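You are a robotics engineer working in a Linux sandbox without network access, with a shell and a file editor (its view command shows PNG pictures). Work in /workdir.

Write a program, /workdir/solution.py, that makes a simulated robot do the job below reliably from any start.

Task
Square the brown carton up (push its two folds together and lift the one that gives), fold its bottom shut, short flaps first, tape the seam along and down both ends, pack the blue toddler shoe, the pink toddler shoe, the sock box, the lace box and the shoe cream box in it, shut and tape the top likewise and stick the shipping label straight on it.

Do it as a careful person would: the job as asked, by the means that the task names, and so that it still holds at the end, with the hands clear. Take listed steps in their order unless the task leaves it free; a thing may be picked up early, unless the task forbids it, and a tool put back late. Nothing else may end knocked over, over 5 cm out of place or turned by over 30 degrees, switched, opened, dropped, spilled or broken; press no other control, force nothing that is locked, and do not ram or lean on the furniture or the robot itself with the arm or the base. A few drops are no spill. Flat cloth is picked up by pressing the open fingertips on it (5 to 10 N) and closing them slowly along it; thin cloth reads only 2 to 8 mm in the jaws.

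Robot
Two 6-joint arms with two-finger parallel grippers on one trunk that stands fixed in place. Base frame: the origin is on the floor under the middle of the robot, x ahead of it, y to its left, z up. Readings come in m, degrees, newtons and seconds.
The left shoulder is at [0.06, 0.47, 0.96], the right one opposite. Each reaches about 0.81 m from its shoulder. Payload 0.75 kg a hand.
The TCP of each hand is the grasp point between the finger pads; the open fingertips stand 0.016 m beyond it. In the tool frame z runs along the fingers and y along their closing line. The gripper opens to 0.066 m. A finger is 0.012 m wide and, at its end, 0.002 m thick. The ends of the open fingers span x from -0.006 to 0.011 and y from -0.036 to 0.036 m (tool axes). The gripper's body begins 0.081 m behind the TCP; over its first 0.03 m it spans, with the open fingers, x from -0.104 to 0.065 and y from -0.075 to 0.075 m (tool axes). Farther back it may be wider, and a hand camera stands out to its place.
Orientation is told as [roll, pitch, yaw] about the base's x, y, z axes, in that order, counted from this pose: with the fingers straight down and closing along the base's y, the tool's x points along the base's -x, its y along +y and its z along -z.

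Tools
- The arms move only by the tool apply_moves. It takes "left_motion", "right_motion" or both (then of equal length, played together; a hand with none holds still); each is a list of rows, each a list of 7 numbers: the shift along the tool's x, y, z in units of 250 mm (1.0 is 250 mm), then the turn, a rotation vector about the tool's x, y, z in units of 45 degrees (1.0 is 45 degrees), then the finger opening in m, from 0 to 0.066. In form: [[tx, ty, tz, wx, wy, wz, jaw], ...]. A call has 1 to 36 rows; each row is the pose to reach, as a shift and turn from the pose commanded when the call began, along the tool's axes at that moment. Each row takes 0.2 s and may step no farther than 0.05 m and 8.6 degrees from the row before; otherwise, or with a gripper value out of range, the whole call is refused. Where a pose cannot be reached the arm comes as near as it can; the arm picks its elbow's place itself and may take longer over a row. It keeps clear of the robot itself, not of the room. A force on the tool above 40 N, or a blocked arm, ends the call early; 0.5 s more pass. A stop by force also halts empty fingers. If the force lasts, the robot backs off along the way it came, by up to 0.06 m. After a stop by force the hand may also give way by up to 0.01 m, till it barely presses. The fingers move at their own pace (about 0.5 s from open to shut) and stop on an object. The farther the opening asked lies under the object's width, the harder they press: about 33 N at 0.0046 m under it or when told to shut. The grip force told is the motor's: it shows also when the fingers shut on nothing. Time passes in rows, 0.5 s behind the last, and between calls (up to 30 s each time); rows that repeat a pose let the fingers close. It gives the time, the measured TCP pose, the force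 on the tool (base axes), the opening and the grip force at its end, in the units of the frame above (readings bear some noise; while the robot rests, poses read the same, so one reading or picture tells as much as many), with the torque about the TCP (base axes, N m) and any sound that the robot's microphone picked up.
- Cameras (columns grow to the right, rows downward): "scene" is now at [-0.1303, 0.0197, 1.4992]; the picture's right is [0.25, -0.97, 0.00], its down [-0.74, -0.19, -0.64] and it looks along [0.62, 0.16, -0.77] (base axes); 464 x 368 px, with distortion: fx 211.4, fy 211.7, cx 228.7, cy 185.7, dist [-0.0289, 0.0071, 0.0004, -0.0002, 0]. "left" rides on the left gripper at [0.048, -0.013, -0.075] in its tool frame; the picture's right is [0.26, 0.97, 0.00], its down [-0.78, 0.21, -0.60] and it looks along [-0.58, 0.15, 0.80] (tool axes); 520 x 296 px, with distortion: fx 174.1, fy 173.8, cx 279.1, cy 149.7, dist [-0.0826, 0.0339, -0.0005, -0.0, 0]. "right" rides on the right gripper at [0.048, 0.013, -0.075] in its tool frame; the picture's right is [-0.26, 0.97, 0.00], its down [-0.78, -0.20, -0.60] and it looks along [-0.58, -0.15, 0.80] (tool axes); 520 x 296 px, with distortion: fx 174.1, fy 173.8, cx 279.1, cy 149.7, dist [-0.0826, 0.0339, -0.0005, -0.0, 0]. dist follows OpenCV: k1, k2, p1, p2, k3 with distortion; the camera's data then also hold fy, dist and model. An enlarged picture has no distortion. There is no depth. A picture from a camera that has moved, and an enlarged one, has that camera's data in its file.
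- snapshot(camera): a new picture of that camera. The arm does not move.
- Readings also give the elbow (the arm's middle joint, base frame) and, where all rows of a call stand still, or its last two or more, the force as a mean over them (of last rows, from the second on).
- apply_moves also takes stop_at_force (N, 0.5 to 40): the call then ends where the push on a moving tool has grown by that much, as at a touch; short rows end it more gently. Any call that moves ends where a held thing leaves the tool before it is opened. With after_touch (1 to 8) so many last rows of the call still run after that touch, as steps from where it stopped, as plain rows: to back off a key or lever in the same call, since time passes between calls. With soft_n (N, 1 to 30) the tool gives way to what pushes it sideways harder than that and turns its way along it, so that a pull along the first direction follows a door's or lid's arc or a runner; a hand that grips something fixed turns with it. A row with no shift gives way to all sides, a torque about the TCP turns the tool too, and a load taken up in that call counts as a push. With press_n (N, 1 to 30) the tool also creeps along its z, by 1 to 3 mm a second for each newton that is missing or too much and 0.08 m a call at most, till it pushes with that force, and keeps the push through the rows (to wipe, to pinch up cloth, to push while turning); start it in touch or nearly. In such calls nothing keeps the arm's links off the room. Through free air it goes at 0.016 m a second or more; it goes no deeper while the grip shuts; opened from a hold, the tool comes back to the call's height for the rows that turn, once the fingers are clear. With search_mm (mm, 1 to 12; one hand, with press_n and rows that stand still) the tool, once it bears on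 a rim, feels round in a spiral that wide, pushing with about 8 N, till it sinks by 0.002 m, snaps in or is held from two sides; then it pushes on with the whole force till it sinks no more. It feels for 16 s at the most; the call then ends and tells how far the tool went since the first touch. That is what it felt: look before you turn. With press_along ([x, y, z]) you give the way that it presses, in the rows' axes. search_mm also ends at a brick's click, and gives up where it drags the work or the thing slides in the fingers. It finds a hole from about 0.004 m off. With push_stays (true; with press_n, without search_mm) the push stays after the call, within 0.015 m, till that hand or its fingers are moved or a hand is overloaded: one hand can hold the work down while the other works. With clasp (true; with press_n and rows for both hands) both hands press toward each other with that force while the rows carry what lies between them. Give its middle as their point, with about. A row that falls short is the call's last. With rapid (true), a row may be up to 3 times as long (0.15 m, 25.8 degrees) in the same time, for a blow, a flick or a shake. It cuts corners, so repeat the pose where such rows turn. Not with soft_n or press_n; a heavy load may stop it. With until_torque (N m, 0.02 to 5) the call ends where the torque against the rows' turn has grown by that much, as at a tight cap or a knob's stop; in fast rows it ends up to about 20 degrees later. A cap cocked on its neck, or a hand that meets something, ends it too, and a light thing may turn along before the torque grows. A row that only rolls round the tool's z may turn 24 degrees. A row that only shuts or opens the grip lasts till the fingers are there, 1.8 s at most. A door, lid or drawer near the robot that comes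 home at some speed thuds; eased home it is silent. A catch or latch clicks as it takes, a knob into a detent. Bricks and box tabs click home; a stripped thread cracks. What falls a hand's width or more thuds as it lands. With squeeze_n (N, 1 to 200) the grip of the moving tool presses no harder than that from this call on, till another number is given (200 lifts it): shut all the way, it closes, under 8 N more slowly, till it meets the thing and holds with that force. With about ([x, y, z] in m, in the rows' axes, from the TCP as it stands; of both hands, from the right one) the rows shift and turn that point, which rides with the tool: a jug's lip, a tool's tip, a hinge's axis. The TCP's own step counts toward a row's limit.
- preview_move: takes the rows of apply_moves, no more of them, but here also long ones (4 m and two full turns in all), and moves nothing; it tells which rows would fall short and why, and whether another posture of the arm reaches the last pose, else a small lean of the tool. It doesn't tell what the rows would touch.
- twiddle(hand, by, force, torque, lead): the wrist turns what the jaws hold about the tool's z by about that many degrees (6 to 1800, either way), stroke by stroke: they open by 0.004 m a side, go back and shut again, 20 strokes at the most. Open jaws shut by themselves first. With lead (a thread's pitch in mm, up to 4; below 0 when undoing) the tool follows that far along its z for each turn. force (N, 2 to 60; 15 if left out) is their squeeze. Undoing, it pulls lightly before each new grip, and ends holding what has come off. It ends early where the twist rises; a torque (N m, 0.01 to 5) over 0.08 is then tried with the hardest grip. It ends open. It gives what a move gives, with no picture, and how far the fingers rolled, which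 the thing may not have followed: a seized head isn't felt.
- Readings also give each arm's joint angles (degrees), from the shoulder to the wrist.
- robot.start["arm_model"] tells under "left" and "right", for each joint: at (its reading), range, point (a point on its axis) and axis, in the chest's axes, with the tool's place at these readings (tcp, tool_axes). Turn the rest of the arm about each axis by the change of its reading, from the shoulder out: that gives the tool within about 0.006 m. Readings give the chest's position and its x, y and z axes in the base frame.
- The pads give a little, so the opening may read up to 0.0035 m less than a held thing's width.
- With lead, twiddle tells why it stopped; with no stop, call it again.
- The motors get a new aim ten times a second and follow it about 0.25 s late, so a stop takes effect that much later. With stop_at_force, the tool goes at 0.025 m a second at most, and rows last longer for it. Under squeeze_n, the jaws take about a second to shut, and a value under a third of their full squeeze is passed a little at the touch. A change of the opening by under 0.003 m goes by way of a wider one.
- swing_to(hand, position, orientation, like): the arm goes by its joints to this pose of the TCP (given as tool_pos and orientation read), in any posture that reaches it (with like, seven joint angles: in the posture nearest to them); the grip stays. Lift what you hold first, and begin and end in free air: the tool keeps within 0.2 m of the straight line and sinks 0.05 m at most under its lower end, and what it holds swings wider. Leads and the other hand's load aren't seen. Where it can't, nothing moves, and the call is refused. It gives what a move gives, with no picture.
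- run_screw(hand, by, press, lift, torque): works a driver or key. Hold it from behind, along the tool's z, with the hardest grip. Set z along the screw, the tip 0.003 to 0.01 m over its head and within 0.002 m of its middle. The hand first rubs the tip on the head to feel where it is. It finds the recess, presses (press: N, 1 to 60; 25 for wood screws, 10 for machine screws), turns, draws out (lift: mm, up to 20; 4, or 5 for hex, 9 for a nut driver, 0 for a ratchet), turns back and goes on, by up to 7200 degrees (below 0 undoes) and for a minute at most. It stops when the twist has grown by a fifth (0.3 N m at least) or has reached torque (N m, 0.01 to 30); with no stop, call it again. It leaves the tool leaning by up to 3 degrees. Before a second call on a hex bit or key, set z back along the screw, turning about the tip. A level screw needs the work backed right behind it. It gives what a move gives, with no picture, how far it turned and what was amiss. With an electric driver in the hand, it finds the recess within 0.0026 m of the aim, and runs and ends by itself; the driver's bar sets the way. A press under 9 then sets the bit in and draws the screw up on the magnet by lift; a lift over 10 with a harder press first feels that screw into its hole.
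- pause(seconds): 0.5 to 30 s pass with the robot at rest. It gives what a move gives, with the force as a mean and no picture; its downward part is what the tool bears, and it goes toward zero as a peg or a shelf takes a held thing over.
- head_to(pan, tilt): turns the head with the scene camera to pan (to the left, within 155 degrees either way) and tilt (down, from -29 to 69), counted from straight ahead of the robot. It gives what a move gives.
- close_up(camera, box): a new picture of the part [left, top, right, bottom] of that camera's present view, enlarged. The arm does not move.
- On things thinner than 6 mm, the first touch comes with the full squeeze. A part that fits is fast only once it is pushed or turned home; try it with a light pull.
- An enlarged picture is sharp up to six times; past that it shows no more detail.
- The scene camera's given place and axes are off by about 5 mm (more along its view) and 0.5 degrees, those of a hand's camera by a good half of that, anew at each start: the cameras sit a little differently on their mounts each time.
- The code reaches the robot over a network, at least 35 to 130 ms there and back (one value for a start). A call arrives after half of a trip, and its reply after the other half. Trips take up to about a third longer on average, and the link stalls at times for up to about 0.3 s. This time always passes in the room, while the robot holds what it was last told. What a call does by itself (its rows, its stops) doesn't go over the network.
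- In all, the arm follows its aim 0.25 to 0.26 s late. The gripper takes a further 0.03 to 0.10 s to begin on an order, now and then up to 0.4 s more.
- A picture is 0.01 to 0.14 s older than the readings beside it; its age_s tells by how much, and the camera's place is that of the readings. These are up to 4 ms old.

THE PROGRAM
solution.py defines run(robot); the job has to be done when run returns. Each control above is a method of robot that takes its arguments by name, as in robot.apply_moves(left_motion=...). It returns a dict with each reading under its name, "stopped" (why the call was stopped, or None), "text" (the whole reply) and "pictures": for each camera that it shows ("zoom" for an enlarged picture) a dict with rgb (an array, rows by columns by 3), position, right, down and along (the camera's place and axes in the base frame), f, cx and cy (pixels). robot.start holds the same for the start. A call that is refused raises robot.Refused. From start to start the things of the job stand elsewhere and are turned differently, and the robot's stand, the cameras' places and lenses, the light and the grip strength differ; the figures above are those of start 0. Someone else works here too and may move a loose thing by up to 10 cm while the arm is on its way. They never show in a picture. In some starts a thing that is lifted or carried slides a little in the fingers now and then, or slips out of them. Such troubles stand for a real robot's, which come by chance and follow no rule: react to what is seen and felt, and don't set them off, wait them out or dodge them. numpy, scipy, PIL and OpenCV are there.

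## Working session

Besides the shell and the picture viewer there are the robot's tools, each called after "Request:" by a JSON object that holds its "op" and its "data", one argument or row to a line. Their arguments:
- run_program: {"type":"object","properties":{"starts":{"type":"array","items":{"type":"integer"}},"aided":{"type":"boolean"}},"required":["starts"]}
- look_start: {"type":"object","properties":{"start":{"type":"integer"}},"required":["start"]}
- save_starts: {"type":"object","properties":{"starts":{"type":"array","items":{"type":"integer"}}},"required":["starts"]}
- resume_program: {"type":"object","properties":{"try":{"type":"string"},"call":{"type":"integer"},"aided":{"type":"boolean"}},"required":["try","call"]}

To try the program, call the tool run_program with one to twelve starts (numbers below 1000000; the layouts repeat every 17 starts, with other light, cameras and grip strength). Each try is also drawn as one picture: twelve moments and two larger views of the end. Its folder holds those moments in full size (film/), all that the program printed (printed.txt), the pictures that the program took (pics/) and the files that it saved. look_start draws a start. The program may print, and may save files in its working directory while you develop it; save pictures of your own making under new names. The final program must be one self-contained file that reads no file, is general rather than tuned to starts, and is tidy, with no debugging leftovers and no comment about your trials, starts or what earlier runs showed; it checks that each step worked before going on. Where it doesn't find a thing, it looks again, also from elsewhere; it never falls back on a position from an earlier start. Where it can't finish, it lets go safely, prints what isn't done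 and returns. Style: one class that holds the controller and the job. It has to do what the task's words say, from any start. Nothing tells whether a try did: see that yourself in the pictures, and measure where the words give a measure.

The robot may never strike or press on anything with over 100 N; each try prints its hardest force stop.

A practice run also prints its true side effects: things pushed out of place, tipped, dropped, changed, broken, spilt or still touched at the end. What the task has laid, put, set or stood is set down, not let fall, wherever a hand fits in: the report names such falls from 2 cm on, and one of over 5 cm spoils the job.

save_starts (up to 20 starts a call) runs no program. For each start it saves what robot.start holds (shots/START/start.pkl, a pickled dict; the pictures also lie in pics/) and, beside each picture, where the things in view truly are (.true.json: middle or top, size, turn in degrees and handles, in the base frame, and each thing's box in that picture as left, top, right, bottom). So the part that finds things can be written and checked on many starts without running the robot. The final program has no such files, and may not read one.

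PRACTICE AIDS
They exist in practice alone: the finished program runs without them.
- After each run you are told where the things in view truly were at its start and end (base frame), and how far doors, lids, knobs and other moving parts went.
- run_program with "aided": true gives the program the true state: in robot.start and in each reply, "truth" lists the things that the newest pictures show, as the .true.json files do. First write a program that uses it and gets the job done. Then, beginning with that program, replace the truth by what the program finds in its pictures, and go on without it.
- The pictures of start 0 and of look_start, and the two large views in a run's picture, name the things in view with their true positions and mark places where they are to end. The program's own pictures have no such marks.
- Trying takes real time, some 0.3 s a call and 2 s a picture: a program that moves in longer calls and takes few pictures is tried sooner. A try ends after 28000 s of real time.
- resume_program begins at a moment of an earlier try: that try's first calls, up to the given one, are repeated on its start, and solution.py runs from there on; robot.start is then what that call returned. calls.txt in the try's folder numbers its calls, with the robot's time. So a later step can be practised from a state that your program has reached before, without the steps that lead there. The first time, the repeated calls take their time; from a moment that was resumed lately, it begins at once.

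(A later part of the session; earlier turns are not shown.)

```bash
cd /workdir && cat base.py
```

```text
from collections import namedtuple

import cv2
import numpy as np
from scipy.optimize import least_squares
from scipy.spatial.transform import Rotation as Rot

X, Y, Z = np.eye(3)
DOWN = np.diag([-1.0, 1.0, -1.0])
HANDS = ("left", "right")
SIDE = {"left": 1, "right": -1}
LIMITS = np.array([[-175, 175], [-104, 70], [2, 178], [-175, 175], [-105, 126], [-175, 175.0]])
STIFFNESS = np.array([72, 300, 250, 70, 110, 20.0])
FRICTION = np.array([0.33, 0, 0.45, 0.18, 0.13, 0.35])
FINGERTIP = np.array([0.0025, 0, 0.016])
TABLE = 0.74

# Where a hand is to be, how wide its jaws are, and the force with which it pushes there.
Pose = namedtuple("Pose", "p axes jaw push twist", defaults=(None, 0 * X, 0 * X))
# A picture with its camera's place, axes, focal length and centre.
View = namedtuple("View", "rgb p axes f centre")


def vec(*a):
    return np.array(a, float)


def unit(v):
    return np.asarray(v, float) / np.linalg.norm(v)


def turn(axis, degrees):
    return Rot.from_rotvec(unit(axis) * np.radians(degrees)).as_matrix()


def angle_between(a, b):
    return np.degrees(Rot.from_matrix(a.T @ b).magnitude())


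def cs(degrees):
    return np.cos(np.radians(degrees)), np.sin(np.radians(degrees))


def frame(along, closing):
    """Tool axes with the fingers along one direction, closing as nearly as can be along another."""
    z = unit(along)
    y = unit(closing - z * (closing @ z))
    return np.column_stack([np.cross(y, z), y, z])


def aimed(heading, pitch):
    """Tool axes with the fingers pointing to a heading and down by a pitch, closing level."""
    return turn(Z, heading) @ turn(Y, pitch - 90) @ DOWN


def tip(point, axes, jaw=None, push=0 * X):
    """The tool pose that puts the fingertips' middle at a point."""
    return Pose(point - 0.016 * axes[:, 2], axes, jaw, push)


def forward(hand, q):
    """Tool place, tool axes and each joint's (point, axis) at these joint angles."""
    g = SIDE[hand]
    p, axes, joints = vec(0.06, 0.47 * g, 0.96), np.eye(3), []
    links = (0 * X, vec(0.06, 0, 0.3), 0.2 * X, 0.1 * X, 0.1 * X, 0.1 * X)
    for a, axis, link in zip(q - vec(0, 0, 90, 0, 0, 0), (-g * Z, Y, Y, -g * X, Y, -g * X), links):
        joints.append((p, axes @ axis))
        axes = axes @ turn(axis, a)
        p = p + axes @ link
    return p, axes @ turn(Y, -90) @ DOWN, joints


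def inverse(hand, p, axes):
    """The two wrist postures that reach a tool pose; none if it is too far."""
    g = SIDE[hand]
    w = p - 0.2 * axes[:, 2] - vec(0.06, 0.47 * g, 0.96)
    d = np.linalg.norm(w)
    if not 0.05 < d < 0.604:
        return []
    waist = np.degrees(np.arctan2(w[1], w[0]))
    upper = np.degrees(np.arccos(w[2] / d) - np.arccos((0.0036 + d * d) / (0.6119 * d)))
    fore = upper + 90 - np.degrees(np.arccos((0.1836 - d * d) / 0.18356))
    wrist = (turn(Z, waist) @ turn(Y, fore)).T @ axes @ DOWN @ turn(Y, 90)
    pitch = np.degrees(np.arccos(np.clip(wrist[0, 0], -1, 1)))
    return [vec(-g * waist, upper - 11.31, fore + 101.31 - upper,
                -g * np.degrees(np.arctan2(s * wrist[1, 0], -s * wrist[2, 0])), s * pitch,
                -g * np.degrees(np.arctan2(s * wrist[0, 1], s * wrist[0, 2]))) for s in (1, -1)]


def margin(q):
    return min((q - LIMITS[:, 0]).min(), (LIMITS[:, 1] - q).min())


def nearest(hand, p, axes, q):
    """The posture for a tool pose that follows on from q, or None."""
    return min(inverse(hand, p, axes), key=lambda s: np.abs(s - q).sum(), default=None)


def lag(hand, q, sense, pose):
    """How far the soft joints, rubbing in this sense, stay behind their orders under this pose's push."""
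    p, axes, joints = forward(hand, q)
    lever = vec(*[np.cross(p - 0.12 * axes[:, 2] - point, axis)[2] for point, axis in joints])
    torque = vec(*[axis @ (np.cross(p - point, pose.push) + pose.twist) for point, axis in joints])
    rub = FRICTION + vec(0, 1.2 * abs(lever[1]), 0, 0, 0, 0)
    return sense * rub - 2 * lever + np.degrees(torque / STIFFNESS)


def project(view, points):
    local = (points - view.p) @ view.axes
    return view.centre + view.f * local[..., :2] / local[..., 2:]


def at_height(view, pixels, z):
    """Where the rays through these pixels reach a height."""
    rays = np.insert((pixels - view.centre) / view.f, 2, 1, axis=-1) @ view.axes.T
    return view.p + rays * (z - view.p[2]) / rays[..., 2:]


def remounted(view, error):
    """The view of a camera that sits off by this shift (mm) and turn (degrees)."""
    return view._replace(p=view.p + view.axes @ error[:3] / 1000,
                         axes=view.axes @ Rot.from_rotvec(error[3:], degrees=True).as_matrix())


def opened(mask, size):
    """A mask without the parts that are thinner than size."""
    return cv2.morphologyEx(mask.astype(np.uint8), cv2.MORPH_OPEN, np.ones((size, size))) > 0


def blobs(mask):
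    """The pixels of each connected part of a mask, the largest first."""
    count, labels = cv2.connectedComponents(mask.astype(np.uint8))
    order = 1 + np.argsort(-np.bincount(labels.ravel(), minlength=count)[1:])
    return [np.argwhere(labels == i)[:, ::-1] for i in order[:12]]


class Packer:
    def __init__(self, robot):
        self.robot = robot
        self.reading = robot.start
        self.offset = {h: np.zeros(6) for h in HANDS}
        self.mount = np.zeros(6)
        self.scene = self.view(robot.start["pictures"]["scene"])
        self.sent = {h: self.as_read(h) for h in HANDS}
        self.aim = {h: Pose(*self.measured(h), 0.066) for h in HANDS}
        self.sense = {h: np.zeros(6) for h in HANDS}

    # ---- arms ----

    def call(self, name, **arguments):
        reply = getattr(self.robot, name)(**arguments)
        if "left_tool_pos" in reply:
            self.reading = reply
        return reply

    def as_read(self, hand):
        axes = Rot.from_euler("xyz", self.reading[hand + "_orientation"], degrees=True).as_matrix()
        return np.array(self.reading[hand + "_tool_pos"]), axes @ DOWN

    def joints(self, hand):
        return np.delete(self.reading[hand + "_joint angles"], 2) + self.offset[hand]

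    def measured(self, hand):
        return forward(hand, self.joints(hand))[:2]

    def force(self, hand):
        return np.array(self.reading[hand + "_wrist_force"])

    def width(self, hand):
        return self.reading[hand + "_gripper_width"]

    def order(self, hand, q, sense, pose):
        """The tool pose to ask for so that the joints truly come to rest at q."""
        return forward(hand, q - self.offset[hand] + lag(hand, q, sense, pose))[:2]

    def went_through(self, reply):
        """Whether a motion ran to its end; a hand that was cut short goes on from where it is."""
        short = [h for h in HANDS if reply["stopped"] or any(k.startswith(h + " hand out of reach") for k in reply)]
        for h in short:
            self.sent[h] = self.as_read(h)
            self.aim[h] = Pose(*self.measured(h), self.aim[h].jaw)
        return not short

    def swing(self, hand, pose, flip=None):
        """Go by the joints to a pose in free air."""
        postures = [q for q in inverse(hand, pose.p, pose.axes) if margin(q) > 2 and flip in (None, q[4] < 0)]
        if not postures:
            raise RuntimeError(f"the {hand} arm cannot reach {np.round(pose.p, 3)}")
        q = min(postures, key=lambda s: np.abs(s - self.joints(hand)).sum())
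        if pose.jaw not in (None, self.aim[hand].jaw):
            self.grip(hand, pose.jaw)
        self.sense[hand] = np.sign(q - self.joints(hand))
        p, axes = self.order(hand, q, self.sense[hand], pose)
        reply = self.call("swing_to", hand=hand, position=p.tolist(), like=np.insert(q, 2, 0).tolist(),
                          orientation=Rot.from_matrix(axes @ DOWN).as_euler("xyz", degrees=True).tolist())
        self.sent[hand], self.aim[hand] = (p, axes), pose._replace(jaw=self.aim[hand].jaw)
        return self.went_through(reply)

    def grip(self, hand, jaw, **options):
        return self.move(**{hand: self.aim[hand]._replace(jaw=jaw)}, **options)

    def shifted(self, hand, shift, **changes):
        return self.aim[hand]._replace(p=self.aim[hand].p + shift, **changes)

    def move(self, left=None, right=None, step=0.025, spin=6.0, hold=0, **options):
        """Take one or both hands along straight lines through their poses; False if it was stopped."""
        ways = {h: w if isinstance(w, list) else [w] for h, w in zip(HANDS, (left, right)) if w is not None}
        rows = {h: [self.aim[h]] for h in ways}
        for i in range(max(map(len, ways.values()))):
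            legs = {h: (rows[h][-1], w[min(i, len(w) - 1)]) for h, w in ways.items()}
            count = max(max(np.linalg.norm(b.p - a.p) / step, angle_between(a.axes, b.axes) / spin,
                            np.linalg.norm(b.push - a.push) / 3) for a, b in legs.values())
            for h, (a, b) in legs.items():
                change = Rot.from_matrix(a.axes.T @ b.axes)
                rows[h] += [Pose(a.p + t * (b.p - a.p), a.axes @ (change ** t).as_matrix(),
                                 a.jaw if b.jaw is None else b.jaw, a.push + t * (b.push - a.push),
                                 a.twist + t * (b.twist - a.twist))
                            for t in np.linspace(0, 1, int(count) + 2)[1:]]
        orders = {h: self.orders(h, rows[h][1:] + rows[h][-1:] * hold) for h in ways}
        for first in range(0, max(map(len, orders.values())), 36):
            motions = {}
            for h in ways:
                part, (p0, axes0) = orders[h][first:first + 36], self.sent[h]
                motions[h + "_motion"] = [
                    np.r_[axes0.T @ (p - p0) / 0.25, Rot.from_matrix(axes0.T @ axes).as_rotvec(degrees=True) / 45,
                          pose.jaw].tolist() for pose, (p, axes), _ in part]
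                self.aim[h], self.sent[h], self.sense[h] = part[-1]
            if not self.went_through(self.call("apply_moves", **motions, **options)):
                return False
        return True

    def orders(self, hand, poses):
        """For each pose of a way: the pose, what is ordered for it, and the sense in which the joints rub."""
        q, sense, orders = nearest(hand, *self.aim[hand][:2], self.joints(hand)), self.sense[hand], []
        q = self.joints(hand) if q is None else q
        for pose in poses:
            before, q = q, nearest(hand, pose.p, pose.axes, q)
            if q is None or margin(q) < 3 or np.abs(q - before).max() > 40:
                raise RuntimeError(f"the {hand} arm cannot follow its way at {np.round(pose.p, 3)} {np.round(before)} {q}")
            sense = np.clip(sense + (q - before) / 0.15, -1, 1)
            orders.append((pose, self.order(hand, q, sense, pose), sense))
        return orders

    def park(self, *hands):
        """Raise the hands out of the camera's view of the bench."""
        for hand in hands:
            self.swing(hand, Pose(vec(0.32, 0.4 * SIDE[hand], 1.24), aimed(-15 * SIDE[hand], 50)), flip=False)

    # ---- camera ----

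    def view(self, picture):
        axes = Rot.from_matrix(np.column_stack([picture[k] for k in ("right", "down", "along")])).as_matrix()
        view = View(picture["rgb"], vec(*picture["position"]), axes, picture["f"], vec(picture["cx"], picture["cy"]))
        return remounted(view, self.mount)

    def look(self, point, width):
        """A close-up by the scene camera of a field that wide around a point."""
        size = vec(*self.scene.rgb.shape[1::-1])
        half = size / 2 * min(1, width * self.scene.f / ((point - self.scene.p) @ self.scene.axes[:, 2]) / size[0])
        middle = np.clip(project(self.scene, point), half, size - half)
        box = np.r_[middle - half, middle + half].round().astype(int).tolist()
        return self.view(self.call("close_up", camera="scene", box=box)["pictures"]["zoom"])

    def fingertip(self, hand):
        """A close-up of the shut fingers and the pixel of their tip."""
        p, axes = self.measured(hand)
        view = self.look(p, 0.22)
        root, end = project(view, p + vec(0 * X, FINGERTIP * Z) @ axes.T)
        grey = cv2.medianBlur(view.rgb.max(axis=2), 3)
        near = cv2.circle(np.zeros_like(grey), end.astype(int), 90, 1, -1) > 0
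        finger = blobs(opened(near & (grey <= np.percentile(grey[near], [2, 75]).mean()), 3))[0]
        reach = finger @ unit(end - root)
        last = reach > reach.max() - 12
        return view, finger[last].mean(axis=0) + (reach.max() - reach[last].mean()) * unit(end - root)

    def show_fingertips(self, hand, room):
        """Show the shut fingers to the camera over plain parts of the bench, in many postures."""
        grey = cv2.GaussianBlur(np.log(room.rgb.max(axis=2) + 5.0), None, 0.8)
        plain = (np.hypot(*np.gradient(grey)) < 0.07) & (grey > np.percentile(grey, 90) - 0.45)
        clearance = cv2.distanceTransform(plain.astype(np.uint8), cv2.DIST_L2, 3)
        chance, g, sightings = np.random.default_rng(0), SIDE[hand], []
        self.move(**{hand: Pose(vec(0.35, 0.25 * g, 1.05), aimed(-30 * g, 70), 0)}, step=0.04)
        for _ in range(20000):
            p = chance.uniform((0.22, -0.2, 0.87), (0.55, 0.42, 1.1)) * (1, g, 1)
            axes = aimed(-g * chance.uniform(-30, 150), chance.uniform(25, 100)) @ turn(Z, chance.uniform(-50, 50))
            u, v = project(room, p + axes @ FINGERTIP).astype(int)
            ground = at_height(room, vec(u, v), TABLE)
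            if clearance[v, u] < 8 or ground[0] > 0.66 or ground[1] > 0.62 or unit(p - room.p) @ axes[:, 2] > 0.7:
                continue
            try:
                self.move(**{hand: Pose(p, axes)}, step=0.035, spin=7)
                sightings.append((hand, self.joints(hand), *self.fingertip(hand)))
            except (RuntimeError, IndexError, self.robot.Refused):
                continue
            if len(sightings) == 16:
                break
        self.park(hand)
        return sightings

    def calibrate(self):
        """Find how the camera is mounted and how far each joint's reading is off."""
        self.park(*HANDS)
        self.call("head_to", pan=3, tilt=50)
        self.scene = self.view(self.call("snapshot", camera="scene")["pictures"]["scene"])
        room = self.look(vec(0.4, 0, TABLE), 9)
        sightings = [s for hand in HANDS for s in self.show_fingertips(hand, room)]

        def unpack(x):
            return x[:6], {"left": np.r_[x[6:11], 0], "right": np.r_[x[11:16], 0]}, FINGERTIP + x[16:] / 1000

        def misses(x):
            mount, offset, fingertip = unpack(x)
            errors = [x / np.r_[5, 5, 8, [0.5] * 3, [1.5, 1, 1, 3, 3] * 2, [2] * 3]]
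            for hand, q, view, pixel in sightings:
                p, axes, _ = forward(hand, q + offset[hand])
                seen = project(remounted(view, mount), p + axes @ fingertip)
                errors.append((seen - pixel) * 1000 * np.linalg.norm(p - view.p) / view.f)
            return np.concatenate(errors)

        rough = least_squares(misses, np.zeros(19), loss="soft_l1")
        self.mount, self.offset, _ = unpack(least_squares(misses, rough.x, loss="cauchy", f_scale=2).x)
        self.scene = remounted(self.scene, self.mount)
        self.aim = {h: Pose(*self.measured(h), self.aim[h].jaw) for h in HANDS}
```

```bash
cd /workdir && cat dev.py && cat solution.py
```

```text
import sys,os,time,pickle,glob,json
import numpy as np, cv2, warnings; warnings.simplefilter("ignore")
from base import *
from lib import proj,ray,onz,loadpic
np.set_printoptions(precision=3,suppress=True,linewidth=160)
class DevMix:
    n=0; truth={}
    def __init__(s,robot):
        if 'scene' not in robot.start.get('pictures',{}): robot.start.setdefault('pictures',{}).update(robot.snapshot(camera='scene')['pictures'])
        if 'left_tool_pos' not in robot.start: robot.start.update({k:v for k,v in robot.pause(seconds=0.5).items() if k!='pictures'})
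        super().__init__(robot)
    def call(s,name,**k):
        r=super().call(name,**k); s.n+=1
        if r.get('truth'): s.truth={t['name']:t for t in r['truth']}
        if r.get('stopped'): print('STOP',s.n,r['stopped'][:90])
        for k,v in r.items():
            if 'reach' in k or 'sound' in k or 'hear' in k: print('!!',s.n,k[:20],v)
        if 'left_tool_pos' in r and not getattr(s.robot,'dry',0)==1:
            with open('state.pkl','ab') as f: pickle.dump((r['time_s'],{k:v for k,v in s.__dict__.items() if k not in('robot','reading','sc','scene')},{k:v for k,v in r.items() if k not in('pictures',)}),f)
        return r
    def restore(s,run,call):
        s.__dict__.update(state_at(run,call)[1]); s.n=call; s.aim={h:Pose(*a) for h,a in s.aim.items()}
    def rep(s,tag='',hs=HANDS):
        o=f"[{s.n}] {tag}"
        for h in hs:
            p,R=s.measured(h)
            o+=f" {h[0]}{p} e{np.round((p-s.aim[h][0])*1e3).astype(int)} F{np.round(s.force(h)).astype(int)} w{s.width(h)}"
        print(' '.join(o.split()))
    def tru(s,tag='',names=('brown carton','brown carton inside')):
        T=s.truth; o=[]
        for n,t in sorted(T.items()):
            if 'now' in t and abs(t['now'])>0.6: o.append(''.join(w[0] for w in n.split()[2:])+f"={t['now']:.0f}")
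        for n in names:
            if n in T: o.append(f"{n.split()[-1]}{T[n].get('centre',T[n].get('top'))} y{T[n]['yaw']:.0f} t{T[n].get('tilt','')}")
        print(f'[{s.n}]',tag,' '.join(o))
    def snap(s,cam='scene'): return s.call('snapshot',camera=cam)['pictures'][cam]
    def at(s,P,size,cam='scene'):
        P=np.asarray(P,float)
        if cam=='scene':
            if not hasattr(s,'sc'): s.sc=s.snap()
            pic=s.sc; W,H=464,368
        else:
            p,R=s.measured(cam); g=SIDE[cam]
            pic=dict(position=p+R@vec(0.048,-0.013*g,-0.075),right=R@vec(0.26*g,0.97,0),down=R@vec(-0.78,0.21*g,-0.6),along=R@vec(-0.58,0.15*g,0.8),f=174.1,cx=279.1,cy=149.7); W,H=520,296
        u,v=proj(pic,P); w=min(size/2/np.linalg.norm(P-pic['position'])*pic['f'],W/2-1); h=w*H/W
        u=np.clip(u,w,W-w); v=np.clip(v,h,H-h)
        return s.call('close_up',camera=cam,box=[int(b) for b in (u-w,v-h,u+w,v+h)])['pictures']['zoom']
class Dev(DevMix,Packer): pass
def states(run):
    o=[]
    with open(rundir(run)+'/state.pkl','rb') as f:
        try:
            while True: o.append(pickle.load(f))
        except EOFError: return o
class Dry:
    dry=1
    class Refused(Exception): pass
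    def __init__(s,start=14,reading=None):
        s.start=pickle.load(open(f'/workdir/shots/{start}/start.pkl','rb')); s.start.update(reading or {}); s.start={k:v for k,v in s.start.items() if k!='heard' and 'reach' not in k}; s.start['stopped']=None; s.r=dict(s.start)
    def put(s,h,p,R,q):
        s.r=dict(s.r); s.r[h+'_tool_pos']=list(p); s.r[h+'_orientation']=Rot.from_matrix(R@DOWN).as_euler('xyz',degrees=True); s.r[h+'_joint angles']=np.insert(q,2,0)
    def swing_to(s,hand,position,orientation,like):
        q=np.delete(like,2); s.put(hand,*forward(hand,q)[:2],q); print('  swing',hand[0],q.astype(int)); return s.r
    def apply_moves(s,**k):
        for h in HANDS:
            if h+'_motion' in k:
                p0=np.array(s.r[h+'_tool_pos']); R0=Rot.from_euler('xyz',s.r[h+'_orientation'],degrees=True).as_matrix()@DOWN; q=np.delete(s.r[h+'_joint angles'],2)
                for w in np.array(k[h+'_motion']):
                    p=p0+R0@w[:3]*0.25; R=R0@Rot.from_rotvec(w[3:6]*45,degrees=True).as_matrix(); q=nearest(h,p,R,q)
                s.put(h,p,R,q); s.r[h+'_gripper_width']=w[6]
        return s.r
    def pause(s,**k): return s.r
    def head_to(s,**k): return dict(s.r,pictures=s.start['pictures'])
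    def snapshot(s,camera): return {'pictures':s.start['pictures']}
    def close_up(s,camera,box): return {'pictures':{'zoom':s.start['pictures'][camera]}}
def true_carton(T):
    """middle, axes (length toward the left wall, front->back, bottom->top), rack angle"""
    g=lambda n:T.get('brown carton '+n)
    W={w:g(w+' wall') for w in ('left','right','back') if g(w+' wall')}
    phi=[180-t['now'] if w=='back' else t['now'] for w,t in W.items()]
    phi=phi[0] if phi else 90.
    c,s=cs(phi); d=vec(-c,s,0); n=vec(s,c,0)
    A=[];B=[]
    loc={'left':0.125*X,'right':-0.125*X,'back':0.085*d,'front':-0.085*d}; out={'left':n,'right':-n,'back':Y,'front':-Y}
    for w,t in W.items(): A.append(loc[w]+0.00175*out[w]);B.append(t['centre'])
    for w in loc:
        for e,sg in (('bottom',-1),('top',1)):
            t=g(f'{w} {e} flap')
            if t:
                a=loc[w]+0.00175*out[w]+sg*Z*(0.052 if w in('left','right') else 0.0555); ax=np.cross(sg*Z,-out[w])
                for k in (-0.08,0.08): A.append(a+k*ax); B.append(vec(*t['pivot'])+k*vec(*t['axis']))
    A=np.array(A);B=np.array(B)
    R=Rot.align_vectors(B-B.mean(0),A-A.mean(0))[0].as_matrix(); p=B.mean(0)-R@A.mean(0)
    return p,R,phi,np.abs(A@R.T+p-B).max()
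def _tc(s,tag=''):
    try:
        p,R,phi,e=true_carton(s.truth)
        s.tru(f"{tag} c{p} yaw{np.degrees(np.arctan2(-R[0,0],R[1,0])):.0f} ax{np.round(R[:,2],2)}",()); return p,R
    except Exception as e: print('no truth'); return vec(0.36,0.1,0.88),np.column_stack([Y,X,-Z])
DevMix.tc=_tc
def both(L): return {h:[o[h] for o in L] for h in L[0]}
def state_at(run,call):
    L=[l.split() for l in open(rundir(run)+'/calls.txt')]
    later=sum(int(l[0])>call and l[3] not in('snapshot','close_up') for l in L)
    return states(run)[-1-later]
def rundir(run): return glob.glob('/workdir/runs/%03d*'%run)[0] if isinstance(run,int) else '/workdir/runs/'+run
def dry(run,call): return Dry(int(rundir(run).split('start')[1])%17,state_at(run,call)[2])
def _see(b,t,p=1,C=vec(0.38,0.08,0.92),size=0.6):
    if p: b.at(C,size)
    b.rep(); c,R=b.tc(t); return c,turn(Z,np.degrees(np.arctan2(-R[0,0],R[1,0])))
DevMix.see=_see
def true_gun(T):
    t=T['red tape gun']; c=vec(*t['centre']); d=vec(*t['handles'][0])-c; best=[]
    def res(x):
        R=Rot.from_rotvec(x).as_matrix()
        return np.r_[(R@vec(-0.0933,-0.017,0)-d)*1000,np.degrees(np.arccos(np.clip(R[2,2],-1,1)))-t['tilt'],(np.abs(R[2])@t['size']-np.ptp(t['foot_top_z']))*500]
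    return c,res
def _tg(b,tag='',guess=None):
    if 'red tape gun' not in b.truth or isinstance(b.robot,Dry): return
    c,res=true_gun(b.truth); p,T=b.measured('left')
    r=least_squares(res,Rot.from_matrix(T@b.held[1]).as_rotvec()); R=Rot.from_rotvec(r.x).as_matrix(); P=c+R@vec(0.141,-0.05,0)
    print(' '.join(f"[{b.n}] {tag} roller{P} u{R[:,0].round(2)} w{R[:,2].round(2)} inhand{(T.T@(P-p)*1000).round()} {Rot.from_matrix(DOWN.T@T.T@R).as_rotvec(degrees=True).round()} fit{r.cost:.0f}".split()))
    return T.T@(P-p),T.T@R
DevMix.tg=_tg
def _gunkit(b,c,A):
    top=c+0.0573*Z
    def gun(y,z,lean=0,F=(0,0),x=0):
        T=A@turn(X,-lean)@np.column_stack([-Z,-Y,-X])@b.held[1].T
        return Pose(top+A@vec(x,y,z)-T@b.held[0],T,0,3.5*Z+A@vec(0,*F),np.cross(T@b.held[0],A@vec(0,*F)+1.5*Z))
    def see(t,y=-0.12,z=-0.01,p=1,size=0.22):
        if p: b.at(top+A@vec(0,y,z),size)
        if isinstance(b.robot,Dry) or 'red tape gun' not in b.truth: return b.held
        cc,R,phi,_=true_carton(b.truth); g,res=true_gun(b.truth); p,T=b.measured('left'); B=turn(Z,np.degrees(np.arctan2(-R[0,0],R[1,0])))
        W=Rot.from_rotvec(least_squares(res,Rot.from_matrix(T@b.held[1]).as_rotvec()).x).as_matrix(); P=g+W@vec(0.141,-0.05,0); u=B.T@W[:,0]
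        fl=[t['now'] for n,t in b.truth.items() if 'flap' in n and ('front' in n or 'back' in n) and t['now']>20]
        print(' '.join(f"[{b.n}] {t} roller{(B.T@(P-cc-0.0573*Z)*1000).round()} lean{np.degrees(np.arctan2(-u[1],-u[2])):.0f} side{np.degrees(np.arcsin(u[0])):.0f} inhand{(T.T@(P-p)*1000).round()} e{(A.T@(p-b.aim['left'].p)*1000).round()} F{(A.T@b.force('left')).round()} M{(A.T@b.reading['left_wrist_torque']).round(1)} w{b.width('left')} box{(A.T@(cc-c)*1000).round()} {fl}".replace('. ',' ').replace('.]',']').split()))
        return T.T@(P-p),T.T@W
    return gun,see
DevMix.gunkit=_gunkit
def _cal14(b):
    b.offset={'left':vec(-1.6,-0.4,0.3,3.5,3.2,0),'right':vec(0.5,0,-0.1,0.5,0.8,0)}
    for h in HANDS:
        q=nearest(h,*b.aim[h][:2],b.joints(h)); p,R,_=forward(h,q+b.offset[h]); b.aim[h]=b.aim[h]._replace(p=p,axes=R)
DevMix.cal14=_cal14
M14=vec(5,5.5,-5.2,-0.4,-0.6,-0.5)
def loadview(f,mount=np.zeros(6)):
    d=json.load(open(f[:-4]+'.json')); ax=Rot.from_matrix(np.column_stack([d[k] for k in ('right','down','along')])).as_matrix()
    return remounted(View(cv2.imread(f)[...,::-1].copy(),vec(*d['position']),ax,d['f'],vec(d['cx'],d['cy'])),mount)
def ortho(v,c,R,w,h,k=2000):
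    g=np.stack(np.meshgrid(np.arange(-w/2,w/2,1/k),np.arange(h/2,-h/2,-1/k)),-1)
    return cv2.remap(v.rgb,project(v,c+g@R[:,:2].T).astype('f'),None,1)
def grid(im,k=2000,d=0.02):
    h,w=im.shape[:2]; im=im.copy()
    for i in range(-20,21):
        col=(0,255,0) if i==0 else (0,160,255); x=int(w/2+i*d*k); y=int(h/2+i*d*k)
        if 0<=x<w: im[::4,x]=col
        if 0<=y<h: im[y,::4]=col
    return im
def save(im): cv2.imwrite('/workdir/pics/a.png',np.ascontiguousarray(im[...,::-1]))
import sys
sys.path.insert(0,'/workdir')
from dev import *
AT=55,166
def clasp(c,A,gap=0,F=0):
    n=A[:,1]; R=A@aimed(90,30); L=A@aimed(-70,30); c=c+0.03*Z
    return dict(right=Pose(c-(0.132+gap)*n-R@FINGERTIP,R,0.066,F*n),left=Pose(c+(0.132+gap)*n-L@FINGERTIP,L,0,-F*n))
GOODS={'lace box':((0.327,-0.352),184,(0.07,0.04,0.024),-0.01,65,28,0.072),'shoe cream box':((0.485,-0.392),1,(0.06,0.042,0.034),-0.01,75,-28,0.072),'sock box':((0.459,-0.301),-22,(0.08,0.048,0.032),-0.008,70,0,0.07),
 'blue toddler shoe':((0.444,-0.457),1,(0.16,0.055,0.083),-0.02,95,22,-0.056),'pink toddler shoe':((0.594,-0.331),-108,(0.16,0.055,0.083),-0.02,100,-22,-0.056)}
def run(robot):
    b=Dev(robot); b.restore(*AT)
    c,A=b.see('',0)
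    b.move(**both([clasp(c,A,0.012),clasp(c,A),clasp(c,A,0,9),clasp(c+0.02*Z,A,0,9)]),step=0.008)
    e=vec(0.355,0.02,0.797); B=turn(Z,-31)
    b.move(**both([clasp(e+0.02*Z,B,0,9),clasp(e,B,0,9),clasp(e,B),clasp(e+0.01*Z,B,0.02),clasp(e+0.2*Z,B,0.05)]),step=0.012)
    b.park('left'); b.swing('right',Pose(vec(0.35,-0.3,1.03),DOWN),flip=False); c,A=(e,B) if isinstance(robot,Dry) else b.see('moved',0); floor=vec(*c[:2],0.748)
    for n,(xy,head,size,u,pitch,roll,y) in GOODS.items():
        h=0.008 if size[0]<0.1 else 0.018; P=vec(*xy,0.74+h)+turn(Z,head)@X*u; T=aimed(head,pitch)
        b.swing('right',tip(vec(*P[:2],0.88),T,0.066),flip=False); b.move(right=tip(P+0.08*Z,T)); b.move(right=tip(P,T),step=0.012); b.grip('right',0); b.rep(n,['right'])
        b.move(right=tip(P+0.1*Z,T)); b.snap('right'); b.tru('',[n])
        R=A@turn(Y,-roll)@aimed(90,65 if size[0]<0.1 else 95); z=A.T@R[:,2]
        Q=floor+A@vec(0.098*z[0],y,h*cs(roll)[0]+size[1]/2*abs(cs(roll)[1])+0.002)
        b.swing('right',tip(vec(0.38,-0.28,0.99),aimed(30,80)),flip=False); b.move(right=tip(vec(*Q[:2],0.985)-0.04*A[:,1]*(y>0),R)); b.move(right=tip(Q,R),step=0.012); b.rep('down',['right'])
        b.grip('right',min(0.066,b.width('right')+0.012)); b.at(c,0.4); b.move(right=tip(vec(*Q[:2],0.985)-0.04*A[:,1]*(y>0),R),step=0.015); b.move(right=tip(vec(0.38,-0.25,0.99),aimed(0,80))); b.at(c,0.4); b.tru('',[n,'brown carton inside'])
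if __name__=='__main__': run(dry(*AT))
```

```bash
cd /workdir && for f in runs/012*/solution.py runs/015*/solution.py runs/024*/solution.py exp25.py exp26.py; do echo "#### $f"; cat $f | tail -n +3; done
```

```text
#### runs/012_start14/solution.py
from lib import *
def run(robot):
    b=Bot(robot); t0=time.time()
    C=V(0.45,0.07,0.8)
    def see(tag): b.rep(tag); b.at(C,0.65); tru(b)
    x=0.455
    RL=frame(V(0,0,-1),Y); RR=frame(V(0,0.55,-1),-X)
    def low(p): return tip(p,RR,0.05)
    b.move(left=tip((x,0.275,0.85),RL,0),right=low((x,-0.185,0.85)))
    b.swing('left',*tip((x,0.275,0.8),RL)[:2]); b.swing('right',*low((x,-0.185,0.8))[:2])
    L=tip((x,0.265,0.739),RL,0)
    b.move(left=L,right=low((x,-0.185,0.748)),step=0.015)
    def arc(a,r=0.165): return low((x,0.015-r*np.cos(np.radians(a)),0.748+r*np.sin(np.radians(a))))
    b.move(left=L,right=arc(0),step=0.005)
    for f,a in ((8,0),(10,14),(14,14),(18,16),(22,18)):
        b.move(left=push('left',L,-f*0.7*Y),right=push('right',arc(a),f*Y),step=0.01); see(f)
        if b.truth.get('brown carton left wall',{'now':0})['now']>15: break
    b.move(left=L,right=arc(45,0.155),step=0.01); see('35')
#### runs/015_start14/solution.py
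from lib import *
def run(robot):
    b=Bot(robot); resync(b,12)
    C=V(0.45,0.10,0.83)
    def ang(): return [b.truth[f'brown carton {w} wall']['now'] for w in ('left','right','back') if f'brown carton {w} wall' in b.truth][:1]
    def see(tag): print(b.n,tag,ang(),b.truth['brown carton inside']['top'],b.last['right_tool_pos'],b.last['right_wrist_force'])
    x=0.46
    RR=frame(V(0,1,-1),-X)
    def low(p): return tip(p,RR,0.05)
    b.at(C,0.65)
    def arc(a,r=0.165,y=0.02): return low((x,y-r*np.cos(np.radians(a)),0.753+r*np.sin(np.radians(a))))
    RL=frame(V(0,-2.7,-1),Y)
    b.move(left=tip((x,0.275,0.745),frame(V(0,-0.8,-1),Y),0),right=arc(40,0.172))
    b.move(left=tip((x,0.27,0.79),RL,0),right=arc(75,0.17),step=0.02); see('L')
    x=0.42
    b.move(left=tip((x,0.15,0.785),RL,0),right=arc(75,0.17,-0.1),step=0.02); see('L')
    b.move(right=[arc(a,0.17,-0.1) for a in range(75,116,5)],step=0.02); see(115)
    b.at(C,0.65)
    b.move(left=[tip((x,0.15,0.785),RL,0),tip((x,0.2,0.81),RL,0),tip((x,0.33,0.85),RL,0)],right=[arc(a,0.165,-0.1) for a in (118,120,122)],step=0.02); see(125)
    for A in (125,140,165):
        b.move(right=[arc(a,0.165,-0.1) for a in range(120,A+1,5)],step=0.02); see(A)
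    b.at(C,0.65)
    for A in range(150,29,-15):
        b.move(right=[arc(A,0.17,-0.1)],step=0.02); see(A)
    b.at(C,0.65)
    b.call('pause',seconds=20); see('wait')
#### runs/024_start14/solution.py
from dev import *
def aimed(az,pitch): return turn(Z,az)@frame(vec(cs(pitch)[0],0,-cs(pitch)[1]),Y)
def pinch(c,A,out,jaw,lean=16):
    R=A@aimed(0,lean)
    return {h:Pose(c+A@vec(-out,g*0.127,0),R,jaw) for h,g in SIDE.items()}
AZ={'left':-100,'right':60}
def short(c,A,a,r,pitch,F=0):
    return {h:tip(c+A@vec(0,g*(0.127-r*cs(a)[1]+0.005*cs(a)[0]),0.052+r*cs(a)[0]+0.008*cs(a)[1]),aimed(AZ[h],pitch),0,-F*A@vec(0,g*cs(a)[0],cs(a)[1])) for h,g in SIDE.items()}
def run(robot):
    b=Dev(robot)
    C=vec(0.38,0.08,0.92)
    def see(t,p=1):
        if p: b.at(C,0.6)
        b.rep(); c,R=b.tc(t); return (c,turn(Z,np.degrees(np.arctan2(-R[0,0],R[1,0])))) if not hasattr(robot,'dry') else (vec(0.36,0.08,0.881),turn(Z,-40))
    c=vec(0.473,0.084,0.828); A=turn(Z,-2)
    b.move(**{h:b.shifted(h,0.15*Z) for h in HANDS})
    o=pinch(c+0.15*Z,A,0.21,0.066)
    for h in HANDS: b.swing(h,o[h],flip=False)
    b.move(**pinch(c,A,0.18,0.066)); see('front')
    b.move(**pinch(c,A,0.115,0.066),step=0.015); see('in',0)
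    b.move(**pinch(c,A,0.115,0)); see('pinch',0)
    D=vec(0.35,0.09,0.828)
    b.move(**both([pinch(c+(D-c)*t+Z*(vec(0.088,0.141)@cs(90*t)-0.088+0.02),turn(Z,-40*t)@turn(Y,90*t),0.115,0,16-6*t) for t in np.linspace(0,1,10)]),step=0.02,spin=5)
    D[2]=0.886; A=turn(Z,-40)@turn(Y,90)
    b.move(**pinch(D,A,0.115,0,10),step=0.01); see('down')
    b.move(**pinch(D,A,0.115,0.06,10))
    b.move(**pinch(D,A,0.175,0.06,3)); c,A=see('up')
    b.move(**short(c+0.08*Z,A,-50,0.08,45))
    b.move(**short(c,A,-20,0.065,45))
    b.move(**both([short(c,A,a,r,45+a/6,F) for a,r,F in ((0,0.06,0),(30,0.06,3),(60,0.055,4),(90,0.045,4),(115,0.04,4),(135,0.04,4))]),step=0.008,hold=10); see('over')
    b.move(**both([short(c,A,a,0.07,60) for a in (90,30)]+[short(c+0.05*Z,A,0,0.07,60)])); see('rel')
if __name__=='__main__': run(dry(20,0))
#### exp25.py
from dev import *
def crease(c,A,inw,up,jaw,F=(0,0)):
    o={}
    for h,g in SIDE.items():
        R=A@aimed(0,72) if g>0 else A@aimed(180,72)
        o[h]=tip(c+A@vec(0.015*g,g*(0.127-inw+jaw/2),0.052+up),R,jaw,-A@vec(0,g*F[0],F[1]))
    return o
def long(c,A,a,r,pitch,F=0):
    return {h:tip(c+A@vec(-g*(0.087-r*cs(a)[1]+0.005*cs(a)[0]),0.015*g,0.0555+r*cs(a)[0]+0.006*cs(a)[1]),aimed((-55,95)[g<0],pitch),0,F*A@vec(g*cs(a)[0],0,-cs(a)[1])) for h,g in SIDE.items()}
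def run(robot):
    b=Dev(robot); b.restore(24)
    c,A=b.see('',0)
    o=crease(c,A,-0.01,0.12,0.06)
    for h in HANDS: b.swing(h,o[h])
    b.move(**both([crease(c,A,*x) for x in ((0.0,0.06,0.06),(0.04,0.04,0.06),(0.045,0,0.06,(0,4)),(0.04,-0.03,0.06,(-2,3)))]),step=0.01); b.see('in')
    b.move(**crease(c,A,0.012,-0.03,0.016),step=0.005,hold=3); b.see('sq')
    b.move(**crease(c,A,0.04,-0.03,0.06),step=0.01)
    b.move(**crease(c,A,0.04,0.12,0.06)); c,A=b.see('rel')
    o=long(c+0.07*Z,A,-25,0.07,40)
    for h in HANDS: b.swing(h,o[h])
    b.move(**long(c,A,-20,0.07,40))
    b.move(**both([long(c,A,a,0.065,40,F) for a,F in ((0,0),(20,3))]),step=0.008); b.see(20)
    b.move(**both([long(c,A,a,0.065,40,F) for a,F in ((45,4),)]),step=0.008); b.see(45,0)
    b.move(**both([long(c,A,a,0.06,45,F) for a,F in ((70,5),(90,6))]),step=0.008); b.see(90)
if __name__=='__main__': run(dry(24))
#### exp26.py
from dev import *
def run(robot):
    b=Dev(robot); b.restore(25)
    c,A=b.see('',0); top=c+0.0575*Z
    b.move(left=tip(top+A@vec(-0.05,0.07,0),aimed(-55,45),0,-8*Z),right=tip(top+A@vec(0.022,0.07,0),aimed(95,38),0,-7*Z),step=0.008); b.see('slid',0)
    b.move(right=[tip(top+A@vec(0.022-j*0.354,0.07-j*0.354,0),aimed(95,38),j,-7*Z) for j in np.linspace(0,0.066,9)]); c,A=b.see('open')
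    b.move(right=b.shifted('right',0,push=-12*Z))
    b.move(left=b.shifted('left',vec(0,0.08,0.08),push=0*Z,jaw=0.066)); b.see('left off')
    G=turn(Z,10); H=vec(0.474,0.409,0.762)+G@vec(-0.047,-0.017,0)
    b.move(left=[Pose(H+0.15*Z,G@DOWN,0.05),Pose(H+0.05*Z,G@DOWN)])
    b.move(left=Pose(H,G@DOWN),step=0.01); b.grip('left',0); b.rep('grip',['left'])
    b.held=(DOWN.T@vec(0.188,-0.033,0.007),DOWN.T); b.snap('left'); b.tg()
    R=G@turn(X,-90)@DOWN
    b.move(left=[Pose(H+0.03*Z,G@DOWN,0,3.5*Z),Pose(H+0.1*Z,G@turn(X,-40)@DOWN,0,3.5*Z)],step=0.015); b.at(H,0.6); b.tg('lift')
    W=A@np.column_stack([-Z,-Y,-X]); T=W@b.held[1].T
    b.move(left=Pose(vec(0.36,0.3,1.1),T,0,3.5*Z)); b.at(vec(0.36,0.3,1.0),0.5); b.tg('hang'); b.rep(); b.snap('left')
if __name__=='__main__': run(dry(25))
```

```bash
cd /workdir && for f in exp51.py exp54.py exp55.py lay.py mont.py; do echo "#### $f"; cat $f | tail -n +1; done; du -sh runs; df -h . | tail -1
```

```text
#### exp51.py
import sys
sys.path.insert(0,'/workdir')
from dev import *
AT=26,88
def run(robot):
    b=Dev(robot); b.restore(*AT); b.cal14()
    c,A=b.see('',0); top=c+0.0573*Z; gun,see=b.gunkit(c,A)
    GRIP=vec(-0.054,-0.018,-0.003); K=turn(Y,-30)@turn(Z,180)@DOWN; G=turn(Z,16); T=G@K
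    H=vec(0.497,0.423,0.769)+G@GRIP
    b.swing('left',Pose(H+0.2*Z,T,0.054),flip=False)
    b.move(left=Pose(H+0.05*Z,T)); b.snap('left'); b.move(left=Pose(H,T),step=0.01)
    b.held=(K.T@(vec(0.141,-0.05,0)-GRIP),K.T); print(b.held[0]); b.snap('left'); b.tg('open')
    b.grip('left',0); b.rep('grip',['left']); b.snap('left'); b.tg('grip')
    P=vec(0.42,0.39,1.1); W=3.5*Z; V=G@turn(Y,30)@K; N=H+G@vec(0.19,0,-0.028)
    b.move(left=[Pose(N+G@turn(Y,a)@G.T@(H-N),G@turn(Y,a)@K,0,W*0.7) for a in (15,30)],step=0.015); b.tg('tilt')
    b.move(left=[Pose(H+0.22*Z,V,0,W),Pose(P,V,0,W)],step=0.015); b.tg('lift')
    b.move(left=[Pose(P,turn(Z,80)@V,0,W),gun(0.2,0.05,30)]); b.held=see('up',y=0.15,z=0.1,size=0.5)
if __name__=='__main__': run(dry(*AT))
#### exp54.py
import sys
sys.path.insert(0,'/workdir')
from dev import *
AT=51,96
def run(robot):
    b=Dev(robot); b.restore(*AT)
    c,A=b.see('',0); top=c+0.0573*Z; gun,see=b.gunkit(c,A)
    K=turn(Y,-30)@turn(Z,180)@DOWN; G=turn(Z,16); H=b.aim['left'].p; W=3.5*Z; b.snap()
    up=lambda a,dz=0:Pose(H+Z*(0.205*cs(a)[1]+0.026*(cs(a)[0]-1)+dz)-G[:,0]*a/1500,G@turn(Y,a)@K,0,W*0.7)
    b.move(left=[up(a) for a in (15,30,45,55)],step=0.015); b.tg('tilt')
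    b.move(left=up(55,0.08),step=0.015); b.tg('lift'); print(b.joints('left').round())
    b.move(left=gun(0.2,0.03,10,x=-0.08))
    b.held=see('up',p=0)
    L=-50; b.move(right=b.shifted('right',0,push=-15*Z))
    b.move(left=[gun(0.05,0.035,0,x=-0.12),gun(-0.1,0.035,-10,x=-0.1),gun(-0.16,0.035,-20),gun(-0.165,-0.02,-35)]); b.held=see('over',p=0)
    b.move(left=gun(-0.16,-0.055,L)); b.held=see('pre',size=0.6); print(b.joints('left').round())
    b.move(left=gun(-0.141,-0.055,L),step=0.005); see('touch',p=0)
    z=-0.055
    for F in (4,5,5,5):
        b.move(left=gun(-0.141,z,L,F=(F,0)),step=0.005); z+=0.012
        b.move(left=gun(-0.141,z,L,F=(F,0)),step=0.005); see(F,p=0)
    c,A=b.see('',0); top=c+0.0573*Z; gun,see=b.gunkit(c,A)
    b.move(left=[gun(-0.141,0.005,-48,F=(3,0)),gun(-0.138,0.02,-40,F=(1,0)),gun(-0.105,0.024,-15)],step=0.004,spin=4); see('edge')
    b.move(left=[gun(-0.105,0.0125,-10,F=(0,-5)),gun(-0.08,0.0125,0,F=(1,-6))],step=0.005); see('top',p=0)
    b.move(right=[b.shifted('right',0.02*Z,push=0*Z),tip(top+A@vec(0.06,0.0,0.02),aimed(95,40),0)]); b.move(right=tip(top+A@vec(0.065,0.0,0),aimed(95,40),0,-15*Z))
    for y,l in ((0,20),(0.12,55)):
        b.move(left=gun(y,0.012,l,F=(1,-6)),step=0.006); see('top',p=0)
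    b.move(left=[gun(0.13,0.016,60),gun(0.143,0.016,65),gun(0.146,0.005,72)],step=0.004,spin=4); see('hop',y=0.15,size=0.35); print(b.joints('left').round())
    z=0
    for F in (3,5,6,6):
        b.move(left=gun(0.141,z,72,F=(-F,0)),step=0.005); z-=0.013
        b.move(left=gun(0.141,z,72,F=(-F,0)),step=0.005); see(F,p=z<-0.05,y=0.2,size=0.45)
    for l in (62,52,42,32,22):
        b.move(left=gun(0.141,z,l,F=(-4,0)),step=0.005); see(l,p=0)
if __name__=='__main__': run(dry(*AT))
#### exp55.py
import sys
sys.path.insert(0,'/workdir')
from dev import *
AT=54,139
def clasp(c,A,roll,gap=0,F=0,pitch=30):
    n=A[:,1]; y=turn(n,roll)@-A[:,0]; z=A@aimed(90,pitch)[:,2]; z=z-y*(y@z)
    R=frame(z,y); L=A@aimed(-70,30)
    return dict(right=Pose(c-(0.1285+gap+0.007*abs(R[:,0]@n))*n-R@FINGERTIP,R,0.066,F*n),left=Pose(c+(0.132+gap)*n-L@FINGERTIP,L,0,-F*n))
def run(robot):
    b=Dev(robot); b.restore(*AT)
    c,A=b.see('',0); top=c+0.0573*Z; gun,see=b.gunkit(c,A)
    b.move(left=[gun(0.18,-0.04,22),gun(0.2,0.03,10,x=-0.08)]); b.held=see('off',p=0)
    G=turn(Z,10); GRIP=vec(-0.054,-0.018,-0.003); H=vec(0.474,0.409,0.769)+G@GRIP; W=3.5*Z
    def up(a,dz=0,w=0.7):
        R=G@turn(Y,a); T=R@b.held[1].T
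        return Pose(H+Z*(0.205*cs(a)[1]+0.026*(cs(a)[0]-1)+dz)+R@(vec(0.141,-0.05,0)-GRIP)-T@b.held[0],T,0,W*w)
    b.move(left=up(55,0.08,1)); b.move(left=[up(a,0.004) for a in (55,45,30,15)]+[up(0,0,0)],step=0.015); b.tg('down'); b.grip('left',0.054)
    b.move(left=b.shifted('left',0.25*Z),right=b.shifted('right',0.1*Z,push=0*Z)); b.snap(); b.tru('',['red tape gun'])
    S=int(os.environ.get('S',1))
    o=clasp(c+0.1*Z,A,180*S,0.04)
    b.swing('left',o['left']); b.swing('right',o['right'],flip=True)
    b.move(**clasp(c,A,180*S,0.02)); b.see('pre'); b.snap('left')
    b.move(**clasp(c,A,180*S),step=0.005); b.move(**clasp(c,A,180*S,0,9)); b.see('clasp',0)
    e=vec(0.375,0.12,0.797); u=vec(*e[:2],0.98)
    b.move(**clasp(u,A,180*S,0,9,0),step=0.015); b.see('up',0)
    for r in (135,90,45,0):
        b.move(**both([clasp(u,A,(r+k)*S,0,9,0) for k in (30,15,0)])); b.see(r,r%90==0); print(b.joints('right').round())
    b.move(**clasp(e,A,0,0,9),step=0.015); b.see('down')
    b.move(**both([clasp(e,A,0),clasp(e+0.01*Z,A,0,0.02),clasp(e+0.2*Z,A,0,0.05)]),step=0.015); b.see('off')
if __name__=='__main__': run(dry(*AT))
#### lay.py
import json,glob,cv2,numpy as np
def truth(s):
    T={}
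    for f in glob.glob(f'/workdir/shots/{s}/pics/*true.json'):
        d=json.load(open(f))
        for t in (d if isinstance(d,list) else d.get('things',d)): T[t['name']]=t
    return T
if __name__=='__main__':
    ims=[]
    for s in range(17):
        T=truth(s); im=np.full((230,390,3),255,np.uint8)
        px=lambda p:(int((0.8-p[1])*270),int((0.95-p[0])*270))
        def rect(c,a,b,yaw,col,off=0):
            u=np.array([np.cos(np.radians(yaw)),np.sin(np.radians(yaw))]); v=np.array([-u[1],u[0]]); c=np.array(c[:2])+off*u
            cv2.polylines(im,[np.array([px(c+i*a/2*u+j*b/2*v) for i,j in((1,1),(1,-1),(-1,-1),(-1,1))])],True,col,1)
        for y in np.arange(-0.6,0.8,0.2): cv2.line(im,px((0.1,y)),px((0.95,y)),(150,)*3 if abs(y)<0.01 else (230,)*3)
        for x in (0.2,0.4,0.6,0.8): cv2.line(im,px((x,-0.7)),px((x,0.8)),(230,)*3)
        for n,col in (('blue toddler shoe',(255,0,0)),('pink toddler shoe',(255,0,255)),('sock box',(0,100,255)),('lace box',(0,180,180)),('shoe cream box',(0,150,0)),('shipping label',(0,0,0))):
            if n in T: t=T[n]; rect(t['centre'],*t['size'][:2],t['yaw'],col)
        t=T['brown carton inside']; rect(np.array(t['top'])+[0.05,0,0],0.42,0.28,t['yaw'],(0,70,140),0.085)
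        cv2.putText(im,str(s),(3,14),0,0.5,(0,0,0)); im[:,-1]=0; im[-1]=0; ims.append(im)
    ims+= [ims[0]*0]*3
    cv2.imwrite('pics/a.png',np.vstack([np.hstack(ims[i:i+4]) for i in range(0,20,4)]))
#### mont.py
#!/usr/bin/env python3
# mont.py RUN [cols] [width] [sel...] -> pics/a.png
import sys,glob,cv2,numpy as np,os
run=sorted(glob.glob('/workdir/runs/*'))[-1] if sys.argv[1]=='-' else glob.glob(f'/workdir/runs/{int(sys.argv[1]):03d}_*')[0]
cols=int(sys.argv[2]); w=int(sys.argv[3])
fs=sorted(glob.glob(run+'/pics/*.png'),key=lambda f:int(os.path.basename(f).split('_')[0]))
fs=[f for f in fs if not os.path.basename(f).startswith('000')]
if len(sys.argv)>4:
    if sys.argv[4]=='film': fs=sorted(glob.glob(run+'/film/*.png'))
    elif sys.argv[4].startswith('g:'): fs=sorted(glob.glob(run+'/'+sys.argv[4][2:]))
    elif ':' in sys.argv[4]: fs=eval('fs['+sys.argv[4]+']')
    else: fs=[fs[int(i)] for i in sys.argv[4:]]
ims=[]
for f in fs:
    im=cv2.imread(f); s=min(w/im.shape[1],0.8*w/im.shape[0]); im=cv2.resize(im,None,fx=s,fy=s,interpolation=cv2.INTER_AREA if s<1 else cv2.INTER_CUBIC)
    cv2.putText(im,os.path.basename(f)[:-4],(3,14),0,0.45,(0,255,255),1); ims.append(im)
h=max(i.shape[0] for i in ims); rows=-(-len(ims)//cols)
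out=np.zeros((rows*h,cols*w,3),np.uint8)
for k,im in enumerate(ims): out[k//cols*h:k//cols*h+im.shape[0],k%cols*w:k%cols*w+im.shape[1]]=im[:,:w]
cv2.imwrite('/workdir/pics/a.png',out); print(run,len(fs),out.shape)
685M	runs
/dev/vda        252G  2.1G   80G   3% /
```

```bash
cd /workdir && python3 lay.py && cp pics/a.png pics/lay.png && ls runs/055_start14 runs/055_start14/film | head -40
```

```text
runs/055_start14:
calls.txt
film
film.png
pics
printed.txt
solution.py
state.pkl

runs/055_start14/film:
00_151s.png
01_162s.png
02_172s.png
03_188s.png
04_199s.png
05_212s.png
06_236s.png
07_248s.png
08_251s.png
09_261s.png
10_276s.png
11_282s.png
```

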